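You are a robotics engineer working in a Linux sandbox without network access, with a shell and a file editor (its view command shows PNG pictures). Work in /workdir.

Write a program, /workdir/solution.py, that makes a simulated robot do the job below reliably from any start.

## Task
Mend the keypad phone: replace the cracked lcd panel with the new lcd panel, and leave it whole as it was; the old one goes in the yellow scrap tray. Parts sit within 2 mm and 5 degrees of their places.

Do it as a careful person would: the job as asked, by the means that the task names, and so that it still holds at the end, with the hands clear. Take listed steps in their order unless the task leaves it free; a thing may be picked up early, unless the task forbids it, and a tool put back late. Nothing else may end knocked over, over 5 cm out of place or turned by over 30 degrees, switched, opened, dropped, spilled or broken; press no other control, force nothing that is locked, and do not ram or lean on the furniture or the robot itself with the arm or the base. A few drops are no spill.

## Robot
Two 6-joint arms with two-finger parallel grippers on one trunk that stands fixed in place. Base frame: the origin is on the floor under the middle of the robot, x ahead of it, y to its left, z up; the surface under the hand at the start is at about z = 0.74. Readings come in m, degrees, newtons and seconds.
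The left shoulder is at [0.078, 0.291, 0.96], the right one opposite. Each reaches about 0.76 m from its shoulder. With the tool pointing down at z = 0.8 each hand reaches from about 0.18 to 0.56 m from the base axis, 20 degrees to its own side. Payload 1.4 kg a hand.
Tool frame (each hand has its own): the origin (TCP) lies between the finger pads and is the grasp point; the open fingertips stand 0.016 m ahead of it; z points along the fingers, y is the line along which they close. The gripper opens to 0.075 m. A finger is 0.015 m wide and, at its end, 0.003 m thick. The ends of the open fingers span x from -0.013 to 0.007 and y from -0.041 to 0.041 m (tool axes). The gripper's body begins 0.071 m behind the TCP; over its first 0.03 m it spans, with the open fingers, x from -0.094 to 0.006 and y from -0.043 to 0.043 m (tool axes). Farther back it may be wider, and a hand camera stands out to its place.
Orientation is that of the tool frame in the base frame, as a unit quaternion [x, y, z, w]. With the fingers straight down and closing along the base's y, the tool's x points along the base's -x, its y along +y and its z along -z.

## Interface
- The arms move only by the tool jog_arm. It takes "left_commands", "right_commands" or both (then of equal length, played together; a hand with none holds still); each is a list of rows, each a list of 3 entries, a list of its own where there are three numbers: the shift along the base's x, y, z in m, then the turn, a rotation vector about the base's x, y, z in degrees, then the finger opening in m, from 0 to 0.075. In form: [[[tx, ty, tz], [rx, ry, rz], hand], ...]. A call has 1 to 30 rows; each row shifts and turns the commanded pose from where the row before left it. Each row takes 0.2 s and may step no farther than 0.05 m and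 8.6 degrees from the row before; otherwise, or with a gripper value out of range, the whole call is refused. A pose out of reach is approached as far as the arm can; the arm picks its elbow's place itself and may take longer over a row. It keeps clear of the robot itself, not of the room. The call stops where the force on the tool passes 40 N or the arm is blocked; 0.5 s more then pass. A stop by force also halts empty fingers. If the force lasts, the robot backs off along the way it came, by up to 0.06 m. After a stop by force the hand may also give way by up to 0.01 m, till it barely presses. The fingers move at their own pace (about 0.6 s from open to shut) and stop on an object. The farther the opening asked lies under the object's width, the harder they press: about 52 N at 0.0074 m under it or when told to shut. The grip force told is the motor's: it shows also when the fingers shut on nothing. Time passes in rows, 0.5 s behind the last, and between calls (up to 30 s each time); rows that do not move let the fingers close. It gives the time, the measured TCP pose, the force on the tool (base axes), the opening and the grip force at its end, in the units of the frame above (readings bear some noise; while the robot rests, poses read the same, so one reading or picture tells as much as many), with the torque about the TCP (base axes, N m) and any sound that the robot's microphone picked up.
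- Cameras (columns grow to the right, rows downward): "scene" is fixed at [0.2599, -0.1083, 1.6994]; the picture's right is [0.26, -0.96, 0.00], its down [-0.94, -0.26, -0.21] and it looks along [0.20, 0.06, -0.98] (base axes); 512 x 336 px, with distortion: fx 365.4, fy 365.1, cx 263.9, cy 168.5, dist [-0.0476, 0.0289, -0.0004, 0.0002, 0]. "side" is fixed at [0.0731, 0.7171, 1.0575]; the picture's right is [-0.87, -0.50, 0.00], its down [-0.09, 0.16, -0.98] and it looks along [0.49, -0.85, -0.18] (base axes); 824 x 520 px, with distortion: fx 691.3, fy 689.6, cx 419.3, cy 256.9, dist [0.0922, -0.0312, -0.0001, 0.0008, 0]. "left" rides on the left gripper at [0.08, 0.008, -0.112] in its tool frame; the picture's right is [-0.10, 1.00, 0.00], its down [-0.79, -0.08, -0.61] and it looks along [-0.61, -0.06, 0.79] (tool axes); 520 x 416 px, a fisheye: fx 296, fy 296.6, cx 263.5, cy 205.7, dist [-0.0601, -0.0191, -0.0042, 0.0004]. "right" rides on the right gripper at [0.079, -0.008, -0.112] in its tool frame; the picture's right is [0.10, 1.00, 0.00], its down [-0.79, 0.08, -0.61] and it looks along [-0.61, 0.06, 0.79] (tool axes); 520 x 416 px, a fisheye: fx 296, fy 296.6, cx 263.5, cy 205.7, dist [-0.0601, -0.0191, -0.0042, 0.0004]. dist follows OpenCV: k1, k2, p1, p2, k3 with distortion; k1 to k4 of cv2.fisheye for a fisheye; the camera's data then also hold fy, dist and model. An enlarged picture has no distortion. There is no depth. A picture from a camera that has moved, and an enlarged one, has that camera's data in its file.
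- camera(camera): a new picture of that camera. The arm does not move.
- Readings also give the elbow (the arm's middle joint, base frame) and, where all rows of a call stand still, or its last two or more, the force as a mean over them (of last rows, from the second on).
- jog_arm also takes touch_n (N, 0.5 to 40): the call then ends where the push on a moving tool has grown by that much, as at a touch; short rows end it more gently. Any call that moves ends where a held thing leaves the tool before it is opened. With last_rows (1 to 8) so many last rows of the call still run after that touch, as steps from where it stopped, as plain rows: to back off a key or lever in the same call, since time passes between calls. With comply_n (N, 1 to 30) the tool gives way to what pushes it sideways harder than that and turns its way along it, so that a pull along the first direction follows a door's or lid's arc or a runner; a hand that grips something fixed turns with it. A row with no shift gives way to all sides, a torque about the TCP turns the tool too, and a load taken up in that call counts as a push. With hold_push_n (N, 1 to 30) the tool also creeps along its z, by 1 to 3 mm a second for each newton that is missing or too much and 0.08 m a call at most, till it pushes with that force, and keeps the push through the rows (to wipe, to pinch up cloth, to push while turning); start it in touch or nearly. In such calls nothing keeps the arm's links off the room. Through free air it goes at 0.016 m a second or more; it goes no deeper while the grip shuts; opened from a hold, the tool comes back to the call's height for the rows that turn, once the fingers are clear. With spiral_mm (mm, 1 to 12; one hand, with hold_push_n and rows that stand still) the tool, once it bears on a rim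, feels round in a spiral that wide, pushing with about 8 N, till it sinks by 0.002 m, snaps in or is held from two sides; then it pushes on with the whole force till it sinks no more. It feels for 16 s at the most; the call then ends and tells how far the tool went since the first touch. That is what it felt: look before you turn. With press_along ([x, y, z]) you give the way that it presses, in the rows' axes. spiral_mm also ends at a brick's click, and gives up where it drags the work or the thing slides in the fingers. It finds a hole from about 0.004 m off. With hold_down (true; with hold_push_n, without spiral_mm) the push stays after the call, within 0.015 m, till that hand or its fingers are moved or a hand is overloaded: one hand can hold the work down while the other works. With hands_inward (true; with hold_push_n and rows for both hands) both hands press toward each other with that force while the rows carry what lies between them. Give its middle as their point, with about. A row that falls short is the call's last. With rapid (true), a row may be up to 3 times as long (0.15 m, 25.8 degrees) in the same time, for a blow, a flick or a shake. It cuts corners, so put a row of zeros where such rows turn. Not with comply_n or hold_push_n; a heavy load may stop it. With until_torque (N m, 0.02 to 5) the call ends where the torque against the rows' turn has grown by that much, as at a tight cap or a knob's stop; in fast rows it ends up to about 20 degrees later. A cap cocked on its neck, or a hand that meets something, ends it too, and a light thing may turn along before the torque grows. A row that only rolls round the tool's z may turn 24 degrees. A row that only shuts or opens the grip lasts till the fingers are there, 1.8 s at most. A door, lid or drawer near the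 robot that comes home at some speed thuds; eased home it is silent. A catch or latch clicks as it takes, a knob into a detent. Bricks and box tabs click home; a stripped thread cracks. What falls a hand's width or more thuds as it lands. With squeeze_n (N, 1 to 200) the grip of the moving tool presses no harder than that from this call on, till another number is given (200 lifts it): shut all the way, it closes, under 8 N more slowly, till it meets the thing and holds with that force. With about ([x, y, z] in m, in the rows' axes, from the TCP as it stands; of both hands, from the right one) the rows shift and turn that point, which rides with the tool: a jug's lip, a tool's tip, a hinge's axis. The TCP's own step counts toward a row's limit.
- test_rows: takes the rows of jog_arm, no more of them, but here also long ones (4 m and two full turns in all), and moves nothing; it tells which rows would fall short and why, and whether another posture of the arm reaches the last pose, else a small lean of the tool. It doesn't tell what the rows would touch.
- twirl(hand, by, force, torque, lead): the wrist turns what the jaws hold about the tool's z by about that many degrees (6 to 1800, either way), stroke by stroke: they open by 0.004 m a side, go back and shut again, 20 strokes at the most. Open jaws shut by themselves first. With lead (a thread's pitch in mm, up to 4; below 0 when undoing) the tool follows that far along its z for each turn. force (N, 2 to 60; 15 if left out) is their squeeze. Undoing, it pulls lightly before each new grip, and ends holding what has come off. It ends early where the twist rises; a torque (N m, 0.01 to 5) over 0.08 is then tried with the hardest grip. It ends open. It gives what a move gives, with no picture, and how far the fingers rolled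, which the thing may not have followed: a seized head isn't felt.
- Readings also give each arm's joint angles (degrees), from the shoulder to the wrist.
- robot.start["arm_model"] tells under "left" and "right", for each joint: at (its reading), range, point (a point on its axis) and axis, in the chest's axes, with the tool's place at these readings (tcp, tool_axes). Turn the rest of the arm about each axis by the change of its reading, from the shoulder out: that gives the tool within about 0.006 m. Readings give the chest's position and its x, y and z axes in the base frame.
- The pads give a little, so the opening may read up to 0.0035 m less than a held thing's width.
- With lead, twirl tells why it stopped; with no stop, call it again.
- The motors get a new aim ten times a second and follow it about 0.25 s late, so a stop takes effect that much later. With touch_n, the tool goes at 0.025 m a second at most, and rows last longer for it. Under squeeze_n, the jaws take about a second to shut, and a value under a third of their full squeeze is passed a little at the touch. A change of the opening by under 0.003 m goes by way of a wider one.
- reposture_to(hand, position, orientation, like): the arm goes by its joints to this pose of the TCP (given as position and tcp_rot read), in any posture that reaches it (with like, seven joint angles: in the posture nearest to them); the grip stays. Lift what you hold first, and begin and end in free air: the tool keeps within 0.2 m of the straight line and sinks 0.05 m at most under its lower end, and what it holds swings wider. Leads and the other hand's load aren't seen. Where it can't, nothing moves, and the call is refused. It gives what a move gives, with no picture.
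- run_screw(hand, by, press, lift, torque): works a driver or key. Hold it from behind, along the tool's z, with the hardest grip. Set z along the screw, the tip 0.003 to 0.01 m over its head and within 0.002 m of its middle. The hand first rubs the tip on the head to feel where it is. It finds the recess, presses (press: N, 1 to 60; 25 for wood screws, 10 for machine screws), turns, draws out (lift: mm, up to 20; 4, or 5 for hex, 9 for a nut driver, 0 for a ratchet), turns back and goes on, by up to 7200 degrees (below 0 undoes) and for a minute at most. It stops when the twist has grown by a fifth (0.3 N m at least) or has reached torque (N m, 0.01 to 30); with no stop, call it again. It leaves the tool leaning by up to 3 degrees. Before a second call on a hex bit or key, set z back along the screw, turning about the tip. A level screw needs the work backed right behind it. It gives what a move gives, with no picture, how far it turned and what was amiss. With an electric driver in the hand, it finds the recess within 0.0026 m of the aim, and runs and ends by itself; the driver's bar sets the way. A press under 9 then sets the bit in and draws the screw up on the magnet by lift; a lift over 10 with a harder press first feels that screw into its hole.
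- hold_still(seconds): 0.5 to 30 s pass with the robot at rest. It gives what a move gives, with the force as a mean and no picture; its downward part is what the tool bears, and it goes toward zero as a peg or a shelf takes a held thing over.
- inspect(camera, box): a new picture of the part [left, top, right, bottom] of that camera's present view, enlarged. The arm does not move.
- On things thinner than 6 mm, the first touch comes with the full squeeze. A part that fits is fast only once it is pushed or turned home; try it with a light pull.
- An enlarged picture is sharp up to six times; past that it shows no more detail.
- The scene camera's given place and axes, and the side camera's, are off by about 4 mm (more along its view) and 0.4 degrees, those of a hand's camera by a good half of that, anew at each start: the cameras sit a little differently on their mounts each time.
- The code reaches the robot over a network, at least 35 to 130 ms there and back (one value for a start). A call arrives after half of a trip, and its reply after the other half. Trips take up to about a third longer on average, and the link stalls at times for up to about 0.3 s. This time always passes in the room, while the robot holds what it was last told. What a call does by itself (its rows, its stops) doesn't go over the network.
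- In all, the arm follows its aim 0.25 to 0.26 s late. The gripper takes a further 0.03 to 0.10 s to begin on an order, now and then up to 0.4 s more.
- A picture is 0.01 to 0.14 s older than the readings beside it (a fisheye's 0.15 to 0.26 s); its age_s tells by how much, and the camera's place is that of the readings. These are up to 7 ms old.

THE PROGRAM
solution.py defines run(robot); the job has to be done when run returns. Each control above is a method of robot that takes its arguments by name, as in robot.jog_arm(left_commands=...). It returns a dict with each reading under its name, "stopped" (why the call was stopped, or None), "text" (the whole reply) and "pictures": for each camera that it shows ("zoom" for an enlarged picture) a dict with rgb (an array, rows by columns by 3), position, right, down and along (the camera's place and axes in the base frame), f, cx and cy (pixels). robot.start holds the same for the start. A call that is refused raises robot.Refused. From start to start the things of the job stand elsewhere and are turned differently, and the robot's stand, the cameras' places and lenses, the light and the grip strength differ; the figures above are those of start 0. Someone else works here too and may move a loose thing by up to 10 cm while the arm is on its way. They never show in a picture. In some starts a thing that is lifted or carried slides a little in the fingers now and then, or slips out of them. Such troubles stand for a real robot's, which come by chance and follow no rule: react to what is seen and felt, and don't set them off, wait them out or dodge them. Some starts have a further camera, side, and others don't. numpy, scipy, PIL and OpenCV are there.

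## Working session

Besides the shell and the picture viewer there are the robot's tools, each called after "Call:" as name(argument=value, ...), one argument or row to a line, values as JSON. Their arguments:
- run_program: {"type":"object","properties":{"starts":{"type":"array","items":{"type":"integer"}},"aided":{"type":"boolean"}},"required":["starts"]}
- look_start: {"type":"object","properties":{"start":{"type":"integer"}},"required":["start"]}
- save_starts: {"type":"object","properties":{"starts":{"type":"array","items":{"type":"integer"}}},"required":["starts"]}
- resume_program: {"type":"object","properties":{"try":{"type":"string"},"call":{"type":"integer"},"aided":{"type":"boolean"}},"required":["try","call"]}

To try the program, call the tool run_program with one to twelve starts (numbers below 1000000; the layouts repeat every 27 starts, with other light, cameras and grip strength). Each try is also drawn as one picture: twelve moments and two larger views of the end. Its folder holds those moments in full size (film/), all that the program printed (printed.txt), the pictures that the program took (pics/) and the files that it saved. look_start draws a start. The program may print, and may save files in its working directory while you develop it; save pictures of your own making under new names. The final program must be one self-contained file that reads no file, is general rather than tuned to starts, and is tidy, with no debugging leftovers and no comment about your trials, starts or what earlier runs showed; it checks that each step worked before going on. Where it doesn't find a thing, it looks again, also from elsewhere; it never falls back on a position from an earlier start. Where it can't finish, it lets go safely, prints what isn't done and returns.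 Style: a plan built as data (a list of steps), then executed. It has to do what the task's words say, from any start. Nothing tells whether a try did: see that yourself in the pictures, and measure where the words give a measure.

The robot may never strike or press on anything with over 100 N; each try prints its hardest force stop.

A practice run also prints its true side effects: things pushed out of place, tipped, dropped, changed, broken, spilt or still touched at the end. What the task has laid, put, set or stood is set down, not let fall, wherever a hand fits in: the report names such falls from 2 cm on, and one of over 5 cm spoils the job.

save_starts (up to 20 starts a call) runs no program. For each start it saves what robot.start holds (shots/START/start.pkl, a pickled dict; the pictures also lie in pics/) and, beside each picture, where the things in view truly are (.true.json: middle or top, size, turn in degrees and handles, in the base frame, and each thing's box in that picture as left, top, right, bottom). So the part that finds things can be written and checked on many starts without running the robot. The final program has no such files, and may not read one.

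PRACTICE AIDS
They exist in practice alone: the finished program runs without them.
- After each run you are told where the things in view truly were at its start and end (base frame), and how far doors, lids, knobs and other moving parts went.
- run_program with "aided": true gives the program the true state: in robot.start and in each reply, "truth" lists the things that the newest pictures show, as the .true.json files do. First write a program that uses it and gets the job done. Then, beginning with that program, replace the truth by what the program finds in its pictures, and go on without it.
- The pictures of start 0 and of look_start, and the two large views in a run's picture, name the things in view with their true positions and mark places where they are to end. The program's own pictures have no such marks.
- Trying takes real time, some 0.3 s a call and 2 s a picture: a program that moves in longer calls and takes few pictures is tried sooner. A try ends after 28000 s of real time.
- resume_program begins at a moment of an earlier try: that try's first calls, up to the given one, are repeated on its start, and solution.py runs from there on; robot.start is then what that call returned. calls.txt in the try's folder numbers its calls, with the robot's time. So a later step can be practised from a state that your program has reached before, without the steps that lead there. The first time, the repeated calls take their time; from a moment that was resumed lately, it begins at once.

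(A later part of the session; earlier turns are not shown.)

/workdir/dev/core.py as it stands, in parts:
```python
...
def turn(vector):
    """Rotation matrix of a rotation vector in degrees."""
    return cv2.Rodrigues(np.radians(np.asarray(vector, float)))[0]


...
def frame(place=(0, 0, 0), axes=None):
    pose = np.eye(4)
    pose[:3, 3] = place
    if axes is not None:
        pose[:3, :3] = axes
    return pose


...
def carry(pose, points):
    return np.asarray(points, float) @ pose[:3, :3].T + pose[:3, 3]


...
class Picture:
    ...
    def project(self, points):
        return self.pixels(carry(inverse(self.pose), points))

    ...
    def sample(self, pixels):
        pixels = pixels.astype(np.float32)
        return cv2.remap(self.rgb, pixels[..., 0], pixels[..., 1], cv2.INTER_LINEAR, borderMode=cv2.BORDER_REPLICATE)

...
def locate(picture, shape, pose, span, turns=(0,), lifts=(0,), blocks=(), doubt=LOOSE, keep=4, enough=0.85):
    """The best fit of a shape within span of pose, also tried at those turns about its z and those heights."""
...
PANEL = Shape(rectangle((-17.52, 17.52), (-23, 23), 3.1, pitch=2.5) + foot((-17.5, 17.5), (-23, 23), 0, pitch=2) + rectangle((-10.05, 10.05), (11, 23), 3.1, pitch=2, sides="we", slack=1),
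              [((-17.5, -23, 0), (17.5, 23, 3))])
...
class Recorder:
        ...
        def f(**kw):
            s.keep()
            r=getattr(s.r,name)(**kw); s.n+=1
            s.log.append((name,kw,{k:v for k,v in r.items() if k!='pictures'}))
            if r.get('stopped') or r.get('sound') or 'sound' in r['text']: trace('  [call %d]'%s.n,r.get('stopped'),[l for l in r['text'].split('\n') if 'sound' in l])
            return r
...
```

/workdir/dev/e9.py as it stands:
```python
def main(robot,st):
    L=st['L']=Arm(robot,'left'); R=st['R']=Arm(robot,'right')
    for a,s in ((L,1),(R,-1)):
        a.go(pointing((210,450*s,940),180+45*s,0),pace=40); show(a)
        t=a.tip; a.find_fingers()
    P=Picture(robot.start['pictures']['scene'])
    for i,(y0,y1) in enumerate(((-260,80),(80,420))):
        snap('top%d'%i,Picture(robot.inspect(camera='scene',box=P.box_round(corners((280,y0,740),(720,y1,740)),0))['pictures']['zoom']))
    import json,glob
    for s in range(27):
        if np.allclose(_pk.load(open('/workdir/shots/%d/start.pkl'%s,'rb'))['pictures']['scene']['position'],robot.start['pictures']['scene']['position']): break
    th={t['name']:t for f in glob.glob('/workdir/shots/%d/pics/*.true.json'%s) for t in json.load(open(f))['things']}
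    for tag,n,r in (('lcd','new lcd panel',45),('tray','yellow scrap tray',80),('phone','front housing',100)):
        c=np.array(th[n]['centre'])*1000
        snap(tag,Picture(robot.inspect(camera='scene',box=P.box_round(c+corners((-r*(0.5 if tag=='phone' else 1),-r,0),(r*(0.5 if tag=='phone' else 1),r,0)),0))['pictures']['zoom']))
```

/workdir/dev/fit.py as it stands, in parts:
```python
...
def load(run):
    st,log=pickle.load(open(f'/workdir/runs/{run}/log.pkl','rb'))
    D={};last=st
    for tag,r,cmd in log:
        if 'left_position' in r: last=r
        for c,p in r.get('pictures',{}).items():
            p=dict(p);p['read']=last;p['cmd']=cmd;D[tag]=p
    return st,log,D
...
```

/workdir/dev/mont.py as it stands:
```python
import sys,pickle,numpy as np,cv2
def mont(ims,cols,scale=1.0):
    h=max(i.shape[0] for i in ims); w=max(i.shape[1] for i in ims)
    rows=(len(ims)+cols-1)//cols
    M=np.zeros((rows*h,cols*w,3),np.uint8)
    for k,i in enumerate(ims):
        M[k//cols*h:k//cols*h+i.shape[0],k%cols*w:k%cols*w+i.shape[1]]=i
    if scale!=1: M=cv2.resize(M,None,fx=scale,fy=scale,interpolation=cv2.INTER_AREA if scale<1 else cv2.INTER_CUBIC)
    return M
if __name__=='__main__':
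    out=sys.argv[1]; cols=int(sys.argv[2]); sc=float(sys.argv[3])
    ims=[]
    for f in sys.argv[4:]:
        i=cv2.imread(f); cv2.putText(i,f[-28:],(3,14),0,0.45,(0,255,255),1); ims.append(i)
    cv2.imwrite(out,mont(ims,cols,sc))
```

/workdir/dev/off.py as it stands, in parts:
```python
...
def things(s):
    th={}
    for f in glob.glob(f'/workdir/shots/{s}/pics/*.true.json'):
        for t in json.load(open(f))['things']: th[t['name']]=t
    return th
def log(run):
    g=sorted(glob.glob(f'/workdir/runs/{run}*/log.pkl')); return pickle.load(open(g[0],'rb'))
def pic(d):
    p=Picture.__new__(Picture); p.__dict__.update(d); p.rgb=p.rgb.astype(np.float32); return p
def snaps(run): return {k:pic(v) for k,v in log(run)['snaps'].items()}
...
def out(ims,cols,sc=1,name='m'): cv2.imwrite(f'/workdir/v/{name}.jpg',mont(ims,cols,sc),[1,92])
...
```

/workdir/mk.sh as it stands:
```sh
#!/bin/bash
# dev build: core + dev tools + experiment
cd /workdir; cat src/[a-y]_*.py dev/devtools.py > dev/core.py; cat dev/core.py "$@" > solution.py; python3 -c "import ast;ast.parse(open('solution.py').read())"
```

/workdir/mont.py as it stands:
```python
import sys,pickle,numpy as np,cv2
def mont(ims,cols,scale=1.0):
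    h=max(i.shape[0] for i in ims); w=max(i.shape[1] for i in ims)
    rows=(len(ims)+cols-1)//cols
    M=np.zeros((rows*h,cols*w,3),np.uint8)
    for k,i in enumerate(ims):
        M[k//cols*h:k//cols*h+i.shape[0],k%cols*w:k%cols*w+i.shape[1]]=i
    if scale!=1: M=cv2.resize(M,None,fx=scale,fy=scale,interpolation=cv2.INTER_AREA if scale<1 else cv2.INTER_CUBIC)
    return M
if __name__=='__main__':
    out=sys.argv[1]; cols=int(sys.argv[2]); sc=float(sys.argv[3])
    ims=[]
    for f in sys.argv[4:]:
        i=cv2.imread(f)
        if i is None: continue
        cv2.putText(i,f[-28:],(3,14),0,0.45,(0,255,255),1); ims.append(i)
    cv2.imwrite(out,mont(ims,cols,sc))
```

```bash
cd /workdir; ls runs | tail -13; cat runs/02[3-9]*/trace.txt runs/03*/trace.txt | cut -c1-170
```

```text
022_start0
023_start1
023_start10
023_start11
023_start12
023_start2
023_start3
023_start4
023_start5
023_start6
023_start7
023_start8
023_start9
 n 1 tip [206.37 450.21 935.71] aim-q [ 0.17 -0.85 -0.41 -0.01 -0.80 -0.59] F [ 0.30  0.70 -0.40] w 75.2 0.0
fingers left 0.95 [-2.77  1.52 -0.56 -0.02 -0.01  0.03] [0.06 0.04 0.13 0.06 0.08 0.08]
 n 3 tip [ 204.84 -449.24  935.08] aim-q [ 0.24 -0.79 -0.67 -0.11 -0.76 -0.26] F [-0.20 -0.40 -0.50] w 75.1 0.1
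fingers right 0.98 [ 1.54  0.30 -0.01 -0.02 -0.06  0.01] [0.06 0.03 0.12 0.06 0.08 0.08]
 n 1 tip [207.58 454.01 933.44] aim-q [ 0.82 -1.35 -0.38  0.81 -0.42  0.18] F [ 0.50  0.70 -0.60] w 75.1 0.1
fingers left 0.98 [-1.79 -1.09  2.53  0.07 -0.04 -0.03] [0.06 0.03 0.12 0.06 0.08 0.08]
 n 3 tip [ 204.65 -446.47  936.07] aim-q [ 0.04  0.20 -1.28  0.01 -0.49 -0.55] F [-0.30 -0.10 -0.90] w 74.8 0.0
fingers right 0.97 [-0.56 -1.18 -1.02 -0.15 -0.01  0.13] [0.06 0.04 0.12 0.06 0.08 0.08]
 n 1 tip [205.21 448.84 934.79] aim-q [ 0.29 -0.16 -1.21  0.43 -0.60 -0.51] F [-0.40 -0.40 -0.70] w 75.1 0.2
fingers left 0.97 [-1.67  0.45  0.60  0.04 -0.05 -0.02] [0.06 0.04 0.13 0.06 0.08 0.08]
 n 3 tip [ 204.85 -447.80  933.99] aim-q [ 0.33 -0.46 -1.21  0.23 -0.30 -0.09] F [ 0.20  0.30 -2.50] w 75.0 0.0
fingers right 0.97 [ 2.02 -0.60 -0.03 -0.16  0.07  0.14] [0.06 0.04 0.13 0.07 0.08 0.08]
 n 1 tip [207.48 449.56 934.46] aim-q [-0.02 -0.89 -0.64  0.33 -0.63 -0.61] F [ 0.20  1.50 -1.80] w 75.0 0.0
fingers left 0.97 [-1.21 -2.66 -2.73  0.02 -0.05  0.01] [0.06 0.04 0.12 0.06 0.08 0.08]
 n 3 tip [ 208.43 -449.36  935.98] aim-q [-0.18 -0.53 -0.55  0.31 -0.59 -0.69] F [ 0.30 -0.50 -0.10] w 75.0 0.1
fingers right 0.97 [-0.72  1.06  3.84  0.01  0.02  0.02] [0.06 0.04 0.13 0.06 0.08 0.08]
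 n 1 tip [206.97 449.09 935.68] aim-q [ 0.21 -0.48 -0.72  0.22 -0.31 -0.31] F [-0.60  0.30 -0.50] w 74.7 0.2
fingers left 0.97 [-0.03  0.22 -2.24  0.03 -0.13 -0.00] [0.06 0.03 0.11 0.06 0.08 0.08]
 n 3 tip [ 208.32 -453.95  935.57] aim-q [ 0.38 -1.42  0.17  0.30 -0.87 -0.28] F [-0.90 -0.90 -1.30] w 75.1 0.1
fingers right 0.97 [ 1.28  3.34  2.55 -0.15 -0.01  0.13] [0.06 0.04 0.13 0.07 0.08 0.08]
 n 1 tip [207.87 450.06 933.15] aim-q [ 0.31 -0.86 -0.93  0.80 -0.19 -0.28] F [ 0.00 -1.10 -1.20] w 74.9 0.1
fingers left 0.95 [ 0.91 -1.33 -0.99  0.04 -0.07 -0.01] [0.06 0.04 0.12 0.06 0.08 0.08]
 n 3 tip [ 207.42 -451.83  932.52] aim-q [ 0.62 -1.14 -0.82  0.91 -0.28 -0.10] F [ 1.20 -0.70 -0.90] w 75.1 0.1
fingers right 0.97 [-2.27 -0.24  2.23  0.03 -0.01 -0.03] [0.06 0.04 0.13 0.06 0.08 0.08]
 n 1 tip [207.73 450.40 934.58] aim-q [ 0.25 -0.67 -0.75  0.61 -0.40 -0.41] F [-0.60  0.20 -1.00] w 75.0 0.0
fingers left 0.95 [-2.13 -0.99  1.17  0.26 -0.05 -0.17] [0.06 0.04 0.14 0.07 0.08 0.08]
 n 3 tip [ 205.88 -452.14  932.46] aim-q [ 0.69 -0.87 -1.08  0.99 -0.57  0.09] F [-0.40  0.10 -1.20] w 74.9 0.2
fingers right 0.95 [-0.84  1.75 -2.59 -0.05 -0.07  0.02] [0.06 0.04 0.13 0.06 0.08 0.08]
 n 1 tip [208.98 450.77 941.49] aim-q [ 0.16  0.03  0.31 -0.38  0.00  0.86] F [ 0.50 -0.10  0.50] w 75.0 0.1
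fingers left 0.97 [-3.18 -3.87 -0.63  0.15 -0.13 -0.08] [0.06 0.04 0.13 0.06 0.08 0.08]
 n 3 tip [ 210.75 -450.87  934.12] aim-q [ 0.04 -0.99 -0.51  0.91 -0.10 -0.49] F [ 0.40 -0.10 -0.40] w 75.1 0.0
fingers right 0.95 [-0.57 -0.51 -2.13  0.16 -0.06 -0.09] [0.06 0.03 0.12 0.07 0.08 0.08]
 n 1 tip [207.22 451.42 933.89] aim-q [ 0.43 -1.12 -0.55  0.51 -0.55 -0.48] F [-0.60  0.30 -0.50] w 74.9 0.0
fingers left 0.97 [ 4.70 -0.87 -1.11  0.09 -0.04 -0.09] [0.06 0.04 0.12 0.06 0.08 0.08]
 n 3 tip [ 209.38 -450.70  934.75] aim-q [-0.20 -0.97 -0.43  0.58 -0.70 -0.72] F [-0.30 -0.50 -0.70] w 74.9 0.0
fingers right 0.97 [-1.64 -1.03  0.26  0.16 -0.04 -0.10] [0.06 0.03 0.12 0.06 0.08 0.08]
 n 1 tip [209.56 451.20 936.72] aim-q [ 0.09 -0.75 -0.14  0.34 -0.41 -0.61] F [ 1.50  0.80 -1.50] w 74.8 0.1
fingers left 0.97 [-0.92  3.15 -4.76  0.11 -0.05 -0.06] [0.06 0.04 0.12 0.06 0.08 0.08]
 n 3 tip [ 207.38 -449.02  935.94] aim-q [-0.13 -0.47 -0.65  0.20 -0.70 -0.76] F [ 0.20 -0.40  0.40] w 75.0 0.0
fingers right 0.98 [ 2.92 -2.18 -3.96  0.05 -0.01 -0.02] [0.06 0.04 0.12 0.06 0.08 0.08]
 n 1 tip [208.94 449.61 935.86] aim-q [-0.10 -0.67 -0.45  0.33 -0.43 -0.69] F [ 0.00 -1.10 -0.20] w 74.9 0.1
fingers left 0.95 [ 3.06  0.45 -4.72 -0.13 -0.06  0.10] [0.06 0.04 0.12 0.06 0.08 0.08]
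 n 3 tip [ 207.68 -451.25  935.90] aim-q [ 0.26 -0.86 -0.29  0.23 -0.65 -0.66] F [-0.50 -0.10 -1.50] w 75.0 0.0
fingers right 0.97 [ 0.39  1.60 -4.80 -0.11 -0.05  0.08] [0.06 0.04 0.13 0.06 0.08 0.08]
 n 1 tip [204.92 449.23 935.57] aim-q [ 0.11 -0.57 -0.73 -0.06 -0.90 -0.29] F [-0.10 -0.40 -1.50] w 75.1 0.1
fingers left 0.97 [-0.85 -1.71 -0.80  0.09 -0.07 -0.05] [0.06 0.04 0.13 0.06 0.08 0.08]
 n 3 tip [ 204.45 -450.07  936.07] aim-q [ 0.50 -0.35 -0.77  0.03 -0.68 -0.01] F [ 0.10  0.00 -0.80] w 74.9 0.0
fingers right 0.97 [-3.17 -2.96 -3.76  0.15 -0.04 -0.11] [0.06 0.04 0.12 0.06 0.08 0.08]cat: 'runs/03*/trace.txt': No such file or directory
```

```bash
cd /workdir && cat > src/e_bench.py <<'E'


# ---------------------------------------------------------------- the bench as the scene camera sees it

BENCH_Z = 740.0
GRID = np.stack(np.meshgrid(np.arange(280, 720, 2.0), np.arange(-260, 420, 2.0), [BENCH_Z], indexing="ij"), -1)[:, :, 0]
E
./mk.sh dev/ehead.py dev/e9.py; cd dev; cat > t9.py <<'E'
from off import *
ims=[]
for s in range(1,13):
    S=snaps('023_start%d/'%s if 0 else '023_start%d'%s) if 0 else {k:pic(v) for k,v in pickle.load(open(f'/workdir/runs/023_start{s}/log.pkl','rb'))['snaps'].items()}
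    h=GRID.shape[1]//2
    im=np.hstack([S['top%d'%i].sample(S['top%d'%i].project(g.reshape(-1,3)).reshape(*g.shape[:2],2)) for i,g in enumerate((GRID[:,:h],GRID[:,h:]))])
    im=np.ascontiguousarray(im[::-1,::-1,::-1]).astype(np.uint8); cv2.putText(im,str(s),(5,15),0,.5,(0,255,255)); ims.append(im)
print(S['top0'].size,S['top0'].focal,S['lcd'].size,S['lcd'].focal)
out(ims,3,1.5)
E
python3 t9.py
```

```text
[512 333] [789.20 789.20] [512 333] [2367.50 2367.50]
```

View /workdir/v/m.jpg

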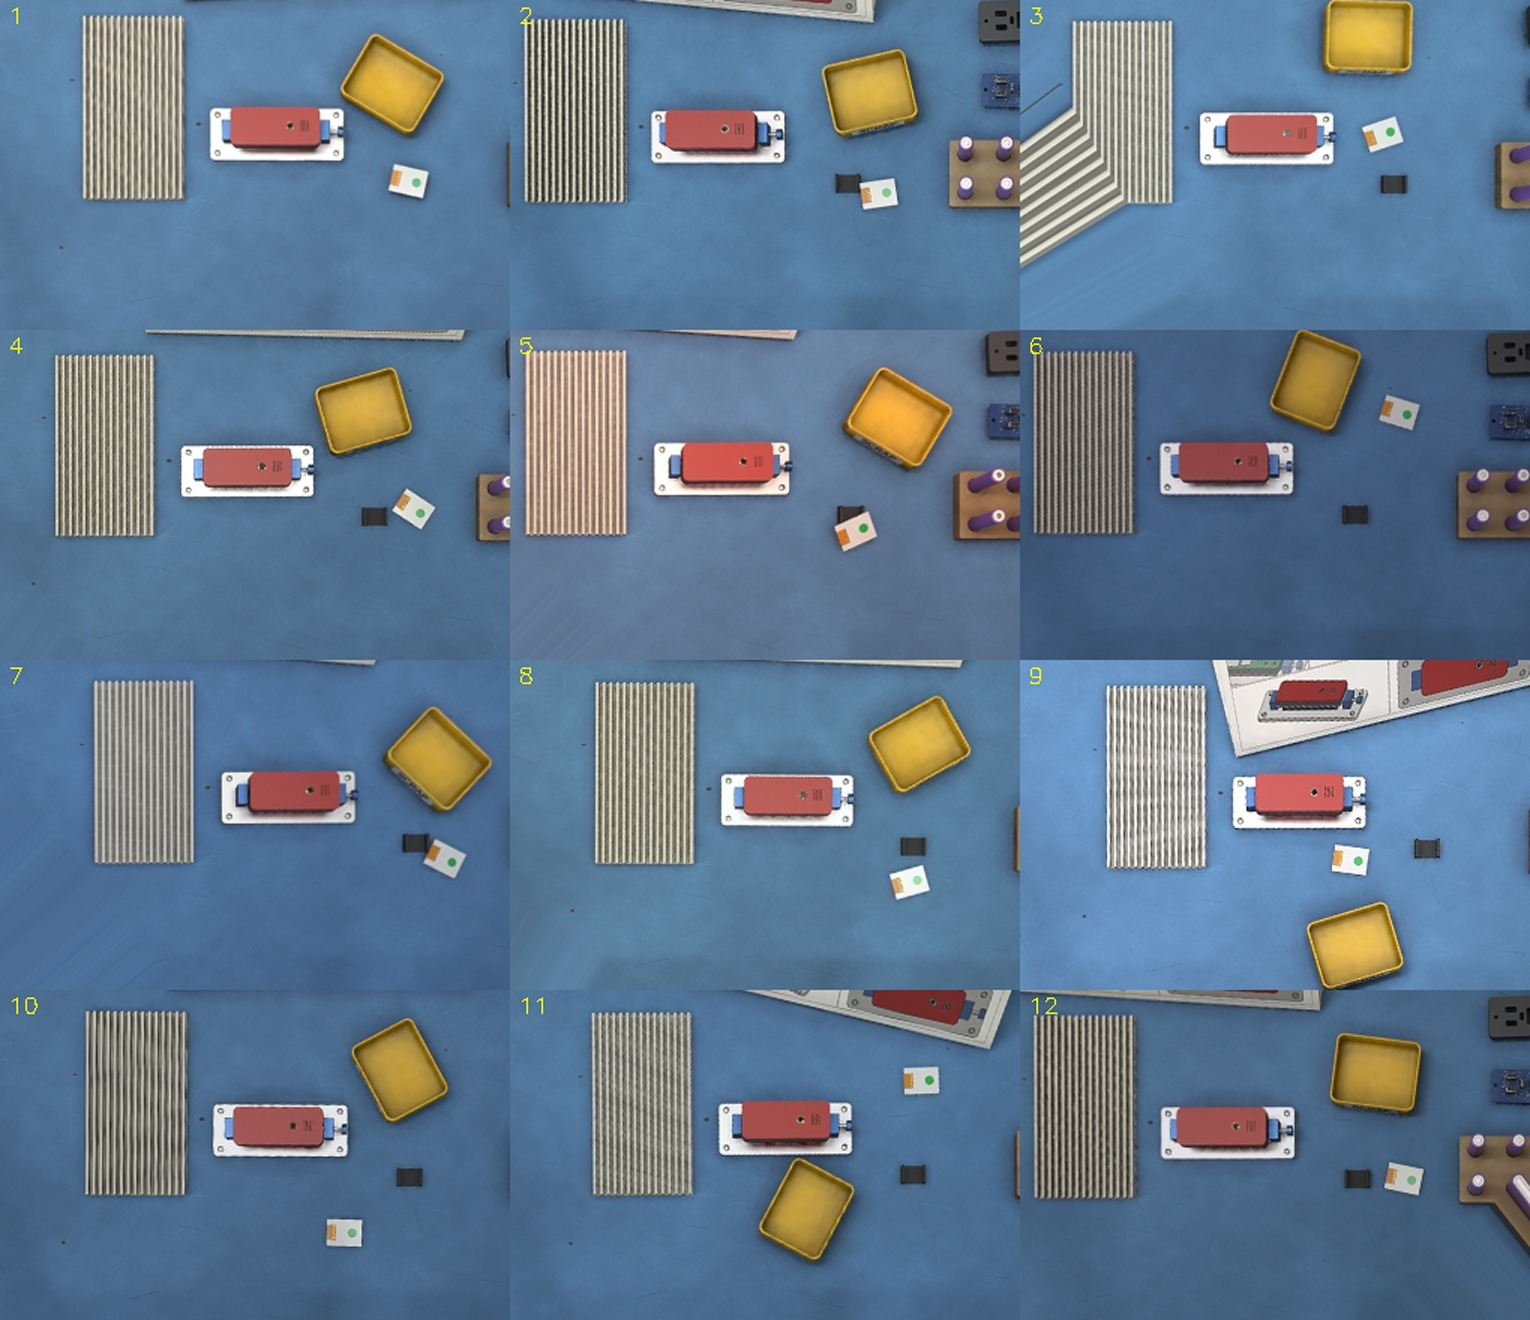

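```bash
cd /workdir/dev; cat >> off.py <<'E'
def rlog(name): return pickle.load(open(f'/workdir/runs/{name}/log.pkl','rb'))
def rsn(name): return {k:pic(v) for k,v in rlog(name)['snaps'].items()}
def tpose(t,z=None): c=np.array(t.get('centre',t.get('top')))*1000; return frame((c[0],c[1],740 if z is None else z),turn((0,0,t['yaw']+90)))
E
cat > t9.py <<'E'
from off import *
ims=[]
for s in (1,2,5,7): ims.append(rsn(f'023_start{s}')['lcd'].rgb[...,::-1].astype(np.uint8))
for s in (2,6): ims.append(rsn(f'023_start{s}')['tray'].rgb[...,::-1].astype(np.uint8))
for s in (5,9,10): ims.append(rsn(f'023_start{s}')['phone'].rgb[...,::-1].astype(np.uint8))
out(ims,3)
for s in (1,2,4,5,6,7,8,9,10,11,12):
    S=rsn(f'023_start{s}'); th=things(s); p=S['top0']
    tab=np.median(p.rgb.reshape(-1,3),0); o=[]
    for k,M,pt in (('phone',tpose(th['front housing']),(0,20,39.5)),('tray',tpose(th['yellow scrap tray']),(0,0,4)),('lcd',None,(10,0,3)),('lcd',None,(0,-8,3)),('lcd',None,(0,18,3))):
        q=S[k]
        if M is None:
            M=tpose(th['new lcd panel']); f=locate(q,PANEL,M,15,doubt=(30,30,1,1,1,10)); M=f.pose
        c=q.sample(q.project(carry(M,np.array(pt)+np.random.uniform(-2,2,(20,3))*(1,1,0)))[None]).mean((0,1)); r=np.log((c+5)/(tab+5)); o.append(np.array([r[0]-r[1],r[2]-r[1],r[1]]))
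    print(s,tab,*o,round(f.share,2))
E
python3 t9.py
```

```text
1 [ 88.00 123.00 157.00] [ 1.00 -0.29 -0.43] [ 0.53 -1.26  0.39] [ 0.32 -0.26  0.62] [-0.27 -0.62  0.45] [ 0.67 -0.73  0.20] 0.75
2 [ 82.00 117.00 148.00] [ 1.02 -0.26 -0.27] [ 0.52 -1.10  0.41] [ 0.33 -0.25  0.64] [-0.04 -0.53  0.52] [ 0.65 -0.68  0.23] 0.93
4 [ 80.00 110.00 138.00] [ 0.91 -0.28 -0.16] [ 0.52 -1.10  0.43] [ 0.30 -0.25  0.65] [-0.27 -0.64  0.45] [ 0.65 -0.71  0.22] 0.91
5 [ 94.00 114.00 140.00] [ 1.02 -0.30 -0.24] [ 0.52 -1.28  0.42] [ 0.30 -0.26  0.58] [-0.95 -0.96  0.32] [ 0.74 -1.26  0.05] 0.5
6 [ 63.00  87.00 118.00] [ 1.02 -0.29 -0.40] [ 0.54 -1.16  0.43] [ 0.32 -0.28  0.63] [-0.65 -0.91  0.40] [ 0.74 -1.06  0.14] 0.93
7 [ 74.00 105.00 139.00] [ 1.04 -0.29 -0.29] [ 0.54 -1.27  0.41] [ 0.32 -0.26  0.57] [-0.90 -0.93  0.32] [ 0.76 -1.22  0.05] 0.74
8 [ 86.00 119.00 145.00] [ 0.97 -0.27 -0.28] [ 0.50 -1.09  0.43] [ 0.30 -0.21  0.71] [-0.03 -0.43  0.59] [ 0.60 -0.58  0.28] 0.99
9 [101.00 139.00 178.00] [ 1.05 -0.27 -0.51] [ 0.50 -1.00  0.33] [ 0.31 -0.23  0.53] [-0.44 -0.74  0.34] [ 0.67 -0.81  0.13] 0.99
10 [ 71.00 101.00 133.00] [ 0.95 -0.28 -0.38] [ 0.53 -1.13  0.41] [ 0.32 -0.27  0.65] [-0.07 -0.54  0.50] [ 0.64 -0.65  0.23] 1.0
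11 [ 76.00 107.00 139.00] [ 1.04 -0.29 -0.30] [ 0.52 -1.08  0.36] [ 0.31 -0.26  0.63] [-0.71 -0.91  0.40] [ 0.73 -1.10  0.14] 0.79
12 [ 69.00  97.00 126.00] [ 0.95 -0.28 -0.18] [ 0.53 -1.11  0.42] [ 0.32 -0.27  0.66] [-0.03 -0.53  0.52] [ 0.65 -0.70  0.22] 0.93
```

View /workdir/v/m.jpg

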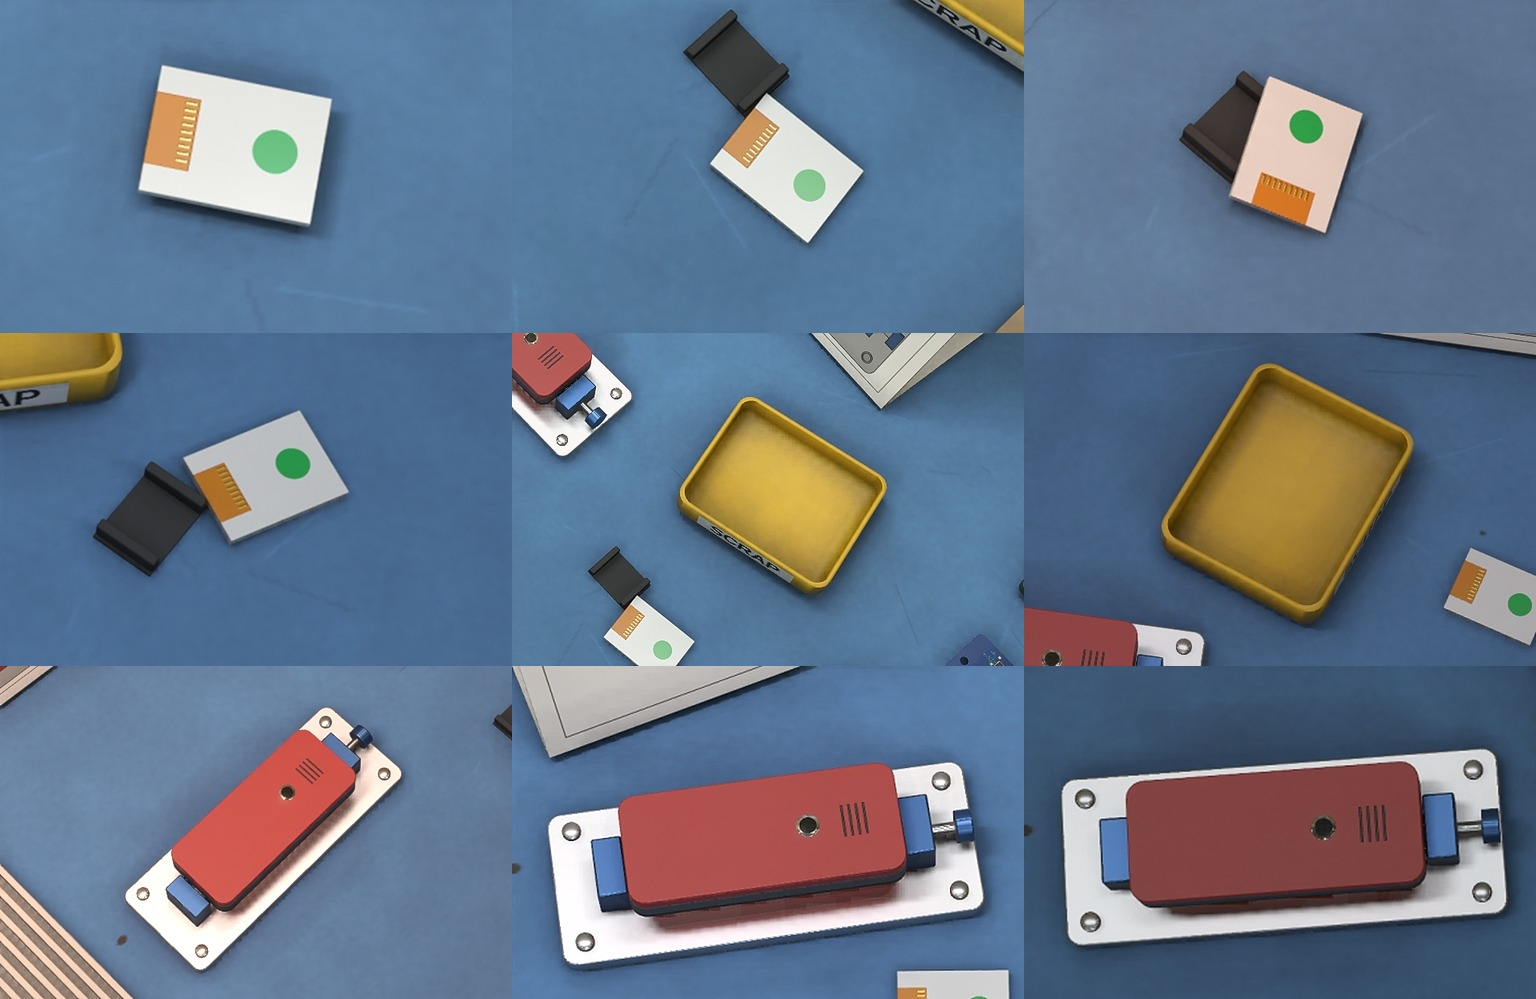

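```bash
cd /workdir && ls && ls src dev && wc -l src/*.py && cat mk.sh && cat src/a_geom.py
```

```text
dev
dump.py
mk.sh
mont.py
pics
runs
shots
solution.py
src
start0
v
dev:
__pycache__
core.py
devtools.py
e1.py
e2.py
e3.py
e4.py
e5.py
e6.py
e7.py
e8.py
e9.py
ehead.py
fit.py
kin.py
lab.py
mont.py
off.py
plot.py
t1.py
t2.py
t3.py
t4.py
t5.py
t6.py
t7.py
t8.py
t9.py

src:
a_geom.py
b_vision.py
c_shapes.py
d_arm.py
e_bench.py
   85 src/a_geom.py
  235 src/b_vision.py
   45 src/c_shapes.py
  227 src/d_arm.py
    6 src/e_bench.py
  598 total
#!/bin/bash
# dev build: core + dev tools + experiment
cd /workdir; cat src/[a-y]_*.py dev/devtools.py > dev/core.py; cat dev/core.py "$@" > solution.py; python3 -c "import ast;ast.parse(open('solution.py').read())"
import itertools
import time

import cv2
import numpy as np
from scipy.ndimage import gaussian_filter1d
from scipy.spatial.transform import Rotation

cv2.setNumThreads(1)


# ---------------------------------------------------------------- geometry (mm, 4 x 4 poses)

def turn(vector):
    """Rotation matrix of a rotation vector in degrees."""
    return cv2.Rodrigues(np.radians(np.asarray(vector, float)))[0]


def turn_of(matrix):
    return np.degrees(Rotation.from_matrix(matrix[:3, :3]).as_rotvec())


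def frame(place=(0, 0, 0), axes=None):
    pose = np.eye(4)
    pose[:3, 3] = place
    if axes is not None:
        pose[:3, :3] = axes
    return pose


def shift(x=0.0, y=0.0, z=0.0):
    return frame((x, y, z))


def spin(x=0.0, y=0.0, z=0.0):
    return frame(axes=turn((x, y, z)))


def nudged(step):
    return frame(step[:3], turn(step[3:]))


def inverse(pose):
    return frame(-pose[:3, :3].T @ pose[:3, 3], pose[:3, :3].T)


def carry(pose, points):
    return np.asarray(points, float) @ pose[:3, :3].T + pose[:3, 3]


def gap(goal, pose):
    """The shift and the turn, in the outer axes, that lead from pose to goal."""
    return np.r_[goal[:3, 3] - pose[:3, 3], turn_of(goal[:3, :3] @ pose[:3, :3].T)]


def moved(pose, step):
    return frame(pose[:3, 3] + step[:3], turn(step[3:]) @ pose[:3, :3])


def heading(pose):
    return np.degrees(np.arctan2(pose[1, 0], pose[0, 0]))


def tilt(pose):
    return np.degrees(np.arccos(np.clip(pose[2, 2], -1, 1)))


def level(pose):
    return frame(pose[:3, 3], turn((0, 0, heading(pose))))


def squared(axes):
    u, _, v = np.linalg.svd(np.array(axes, float))
    return u @ v


def pointing(place, azimuth, lean):
    """Fingers down, the tool's x toward azimuth, the fingertips tipped that way by lean."""
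    return frame(place, turn((0, 0, azimuth)) @ np.diag([1.0, -1, -1]) @ turn((0, lean, 0)))


def corners(low, high):
    return np.array(list(itertools.product(*zip(low, high))), float)
```

```bash
cd /workdir && cat src/b_vision.py
```

```text
# ---------------------------------------------------------------- pictures

class Picture:
    def __init__(self, data, pose=None):
        self.rgb = np.asarray(data["rgb"], np.float32)
        self.size = np.array(self.rgb.shape[1::-1])
        self.focal = np.array([data["f"], data.get("fy", data["f"])])
        self.centre = np.array([data["cx"], data["cy"]])
        self.lens, self.dist = data.get("model"), data.get("dist")
        axes = squared(np.array([data["right"], data["down"], data["along"]]).T)
        self.pose = frame(np.array(data["position"]) * 1000, axes) if pose is None else pose

    def pixels(self, seen):
        """Pixels of points given in the camera's frame."""
        flat = seen[:, :2] / np.maximum(seen[:, 2:], 1e-3)
        if self.lens == "fisheye":
            radius = np.hypot(seen[:, 0], seen[:, 1]) + 1e-9
            angle = np.arctan2(radius, seen[:, 2])
            bent = angle * np.polyval([*self.dist[::-1], 1], angle ** 2)
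            flat = seen[:, :2] * (bent / radius)[:, None]
        elif self.lens:
            k1, k2, _, _, k3 = self.dist
            flat = flat * np.polyval([k3, k2, k1, 1], np.minimum((flat ** 2).sum(1), 1.5))[:, None]
        return flat * self.focal + self.centre

    def project(self, points):
        return self.pixels(carry(inverse(self.pose), points))

    def holds(self, pixels, margin=3):
        return ((pixels > margin) & (pixels < self.size - 1 - margin)).all(1)

    def sample(self, pixels):
        pixels = pixels.astype(np.float32)
        return cv2.remap(self.rgb, pixels[..., 0], pixels[..., 1], cv2.INTER_LINEAR, borderMode=cv2.BORDER_REPLICATE)

    def box_round(self, points, margin):
        pixels = self.project(points)
        low = np.clip(pixels.min(0) - margin, 0, self.size - 30)
        high = np.clip(pixels.max(0) + margin, low + 30, self.size)
        return [int(v) for v in (*low, *high)]


class Outline:
    """Points on a thing's edges, each with the edge's direction and its outward side."""

    def __init__(self, points, along, outward, slack):
        self.points, self.along, self.outward = (np.array(v, float) for v in (points, along, outward))
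        self.slack = np.broadcast_to(slack, len(self.points))

    def __add__(self, other):
        return Outline(*(np.concatenate([a, b]) for a, b in zip(vars(self).values(), vars(other).values())))

    def only(self, chosen):
        return Outline(*(v[chosen] for v in vars(self).values()))

    def at(self, pose):
        axes = pose[:3, :3].T
        return Outline(carry(pose, self.points), self.along @ axes, self.outward @ axes, self.slack)


def flat_outline(points, outward, z, slack):
    outward = np.c_[np.array(outward, float), np.zeros(len(points))]
    return Outline(np.c_[np.array(points, float), np.full(len(points), z)], np.cross((0, 0, 1), outward), outward, slack)


def rectangle(xs, ys, z, radius=0.0, pitch=4.0, sides="nsew", slack=0.1):
    """The rim of a level face. slack tells how far the wall under it may face the camera."""
    points, outward = [], []
    inset = max(radius, 0.7)
    for side, normal, edge, span in (("s", (0, -1), ys[0], xs), ("n", (0, 1), ys[1], xs),
                                     ("w", (-1, 0), xs[0], ys), ("e", (1, 0), xs[1], ys)):
        if side in sides:
            count = max(2, round((span[1] - span[0] - 2 * inset) / pitch))
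            for t in np.linspace(span[0] + inset, span[1] - inset, 2 * count + 1)[1::2]:
                points.append((t, edge) if side in "ns" else (edge, t))
                outward.append(normal)
    for i, j in itertools.product((0, 1), repeat=2):
        if radius > 2 and "we"[i] in sides and "sn"[j] in sides:
            sign = np.array([2 * i - 1, 2 * j - 1])
            for angle in np.radians((15, 45, 75)):
                normal = sign * (np.cos(angle), np.sin(angle))
                points.append((xs[i], ys[j]) + radius * (normal - sign))
                outward.append(normal)
    return flat_outline(points, outward, z, slack)


def foot(xs, ys, z, radius=0.0, pitch=4.0):
    """The lower rim of upright walls, which shows only where they face the camera."""
    rim = rectangle(xs, ys, z, radius, pitch)
    return Outline(rim.points, rim.along, -rim.outward, -0.1)


def ellipse(x, y, z, a, b, count=12):
    angles = np.arange(count) * 2 * np.pi / count
    round_ = np.c_[np.cos(angles), np.sin(angles)]
    normals = round_ / (a, b)
    return flat_outline((x, y) + round_ * (a, b), normals / np.linalg.norm(normals, axis=1)[:, None], z, 1.0)


def circle(x, y, z, radius, count=12):
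    return ellipse(x, y, z, radius, radius, count)


def screened(eye, points, blocks):
    """Which points lie behind one of the blocks (pose, low corner, high corner) as seen from eye."""
    hidden = np.zeros(len(points), bool)
    for pose, low, high in blocks:
        start = carry(inverse(pose), points)
        way = carry(inverse(pose), eye) - start + 1e-9
        near, far = (low - start) / way, (high - start) / way
        enter, leave = np.minimum(near, far).max(1), np.maximum(near, far).min(1)
        hidden |= (enter < leave) & (enter > 0.002) & (enter < 1)
    return hidden


def find_edges(picture, pixels, normals, reach):
    """How far along each normal the likeliest colour edge lies, and how strong it is."""
    steps = np.arange(-reach - 2, reach + 2.01, 0.25)
    line = pixels[:, None] + normals[:, None] * steps[None, :, None]
    across = normals[:, None, ::-1] * (-1.5, 1.5)
    profile = sum(picture.sample(line + k * across) for k in (-1, 0, 1)) / 3
    slope = 4 * np.linalg.norm(gaussian_filter1d(profile, 2.5, axis=1, order=1), axis=2)
    peak = np.zeros(slope.shape, bool)
    peak[:, 8:-8] = (slope[:, 8:-8] >= slope[:, 7:-9]) & (slope[:, 8:-8] > slope[:, 9:-7])
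    best = np.clip((peak * np.sqrt(slope) * np.exp(-0.5 * (steps / reach) ** 2)).argmax(1), 1, len(steps) - 2)
    rows = np.arange(len(pixels))
    before, at, after = (slope[rows, best + k] for k in (-1, 0, 1))
    between = np.clip(0.5 * (before - after) / np.minimum(before - 2 * at + after, -1e-6), -1, 1)
    return steps[best] + 0.25 * between, at * peak[rows, best]


class Shape:
    """An outline and the boxes (low corner, high corner) of the same thing that can hide parts of it."""

    def __init__(self, outline, boxes=()):
        self.outline, self.boxes = outline, list(boxes)

    def __add__(self, other):
        return Shape(self.outline + other.outline, self.boxes + other.boxes)

    def blocks(self, pose):
        return [(pose, low, high) for low, high in self.boxes]

    def seen(self, picture, pose, blocks):
        """The outline's points that show in the picture, their pixels and the edges' normals there."""
        placed, eye = self.outline.at(pose), picture.pose[:3, 3]
        sight = eye - placed.points
        facing = (sight * placed.outward).sum(1) / np.linalg.norm(sight, axis=1)
        pixels = picture.project(placed.points)
        shown = (facing < placed.slack) & picture.holds(pixels) & ~screened(eye, placed.points, [*blocks, *self.blocks(pose)])
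        tangents = picture.project(placed.points + 0.05 * placed.along) - pixels
        normals = tangents[:, ::-1] * (1, -1) / (np.linalg.norm(tangents, axis=1)[:, None] + 1e-9)
        return self.outline.points[shown], pixels[shown], normals[shown]


class Fit:
    """A pose, the share and count of outline points that lie on edges, and the pose's uncertainty."""

    def __init__(self, pose, share=0.0, count=0, spread=np.full(6, 99.0)):
        self.pose, self.share, self.count, self.spread = pose, share, count, spread


LOOSE = (30, 30, 30, 15, 15, 15)


def track(picture, shape, pose, reaches=(12, 8, 5, 3, 2, 2), blocks=(), doubt=LOOSE, prior=None):
    """Fits a shape to the picture's edges, starting from pose. doubt is how far it may be from prior."""
    prior = pose if prior is None else prior
    view = inverse(picture.pose)
    firmness = 0.5 / np.array(doubt, float)
    for reach in reaches:
        points, pixels, normals = shape.seen(picture, pose, blocks)
        if len(points) < 8:
            return Fit(pose)
        offsets, strength = find_edges(picture, pixels, normals, reach)
        edges = pixels + normals * offsets[:, None]

        def misfit(trial):
            return ((picture.pixels(carry(view @ trial, points)) - edges) * normals).sum(1)

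        errors = misfit(pose)
        slopes = np.array([(misfit(pose @ nudged(0.01 * axis)) - errors) / 0.01 for axis in np.eye(6)]).T
        away = inverse(prior) @ pose
        away = np.r_[away[:3, 3], turn_of(away)]
        step = np.zeros(6)
        for scale in np.geomspace(reach, max(0.3, reach / 6), 6):
            weights = (strength > 3) / (1 + ((errors + slopes @ step) / scale) ** 2)
            normal = slopes.T @ (slopes * weights[:, None]) + np.diag(firmness ** 2)
            step = -np.linalg.solve(normal, slopes.T @ (weights * errors) + firmness ** 2 * away)
        pose = pose @ nudged(step)
    good = (np.abs(misfit(pose)) < 0.7) & (strength > 3)
    return Fit(pose, good.mean(), good.sum(), 0.5 * np.sqrt(np.diag(np.linalg.inv(normal))))


def edge_field(picture, blur):
    """For each pixel, the cosine and sine of twice the edge normal's angle, scaled by how clear the edge is."""
    image = cv2.GaussianBlur(picture.rgb, (0, 0), 1.0)
    gx, gy = (cv2.Sobel(image, -1, *order, scale=1 / 8) for order in ((1, 0), (0, 1)))
    xx, yy, xy = ((a * b).sum(2) for a, b in ((gx, gx), (gy, gy), (gx, gy)))
    return cv2.GaussianBlur(np.dstack([xx - yy, 2 * xy]) / (xx + yy + 25)[..., None], (0, 0), blur)


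def sweep(picture, shape, poses, span, blocks=(), keep=4):
    """The level shifts of the poses, up to span, that lay the outline best on the picture's edges."""
    scale = picture.focal[0] / np.linalg.norm(poses[0][:3, 3] - picture.pose[:3, 3])
    pitch = max(3 / scale, span / 20)
    field = edge_field(picture, 0.7 * pitch * scale)
    steps = np.arange(-round(span / pitch), round(span / pitch) + 1) * pitch
    shifts = np.array([(x, y, 0) for x in steps for y in steps])
    found = []
    for pose in poses:
        points, _, normals = shape.seen(picture, pose, blocks)
        if len(points) < 8:
            continue
        pixels = picture.project((carry(pose, points) + shifts[:, None]).reshape(-1, 3)).reshape(len(shifts), -1, 2)
        values = cv2.remap(field, *np.moveaxis(pixels.astype(np.float32), 2, 0), cv2.INTER_LINEAR)
        doubled = np.c_[normals[:, 0] ** 2 - normals[:, 1] ** 2, 2 * normals[:, 0] * normals[:, 1]]
        scores = (values * doubled).sum(2).mean(1).reshape(len(steps), -1).astype(np.float32)
        peaks = np.flatnonzero(scores >= cv2.dilate(scores, np.ones((3, 3))))
        found += [(scores.flat[peak], shift(*shifts[peak]) @ pose) for peak in peaks]
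    return [pose for _, pose in sorted(found, key=lambda item: -item[0])[:keep]]


def locate(picture, shape, pose, span, turns=(0,), lifts=(0,), blocks=(), doubt=LOOSE, keep=4, enough=0.85):
    """The best fit of a shape within span of pose, also tried at those turns about its z and those heights."""
    guesses = [shift(z=lift) @ pose @ spin(z=angle) for angle in turns for lift in lifts]
    best = Fit(pose)
    for guess in sweep(picture, shape, guesses, span, blocks, keep):
        fit = track(picture, shape, guess, blocks=blocks, doubt=doubt)
        fit = track(picture, shape, fit.pose, (4, 2, 2), blocks, doubt, guess)
        if fit.count > best.count:
            best = fit
        if best.share > enough:
            break
    return best
```

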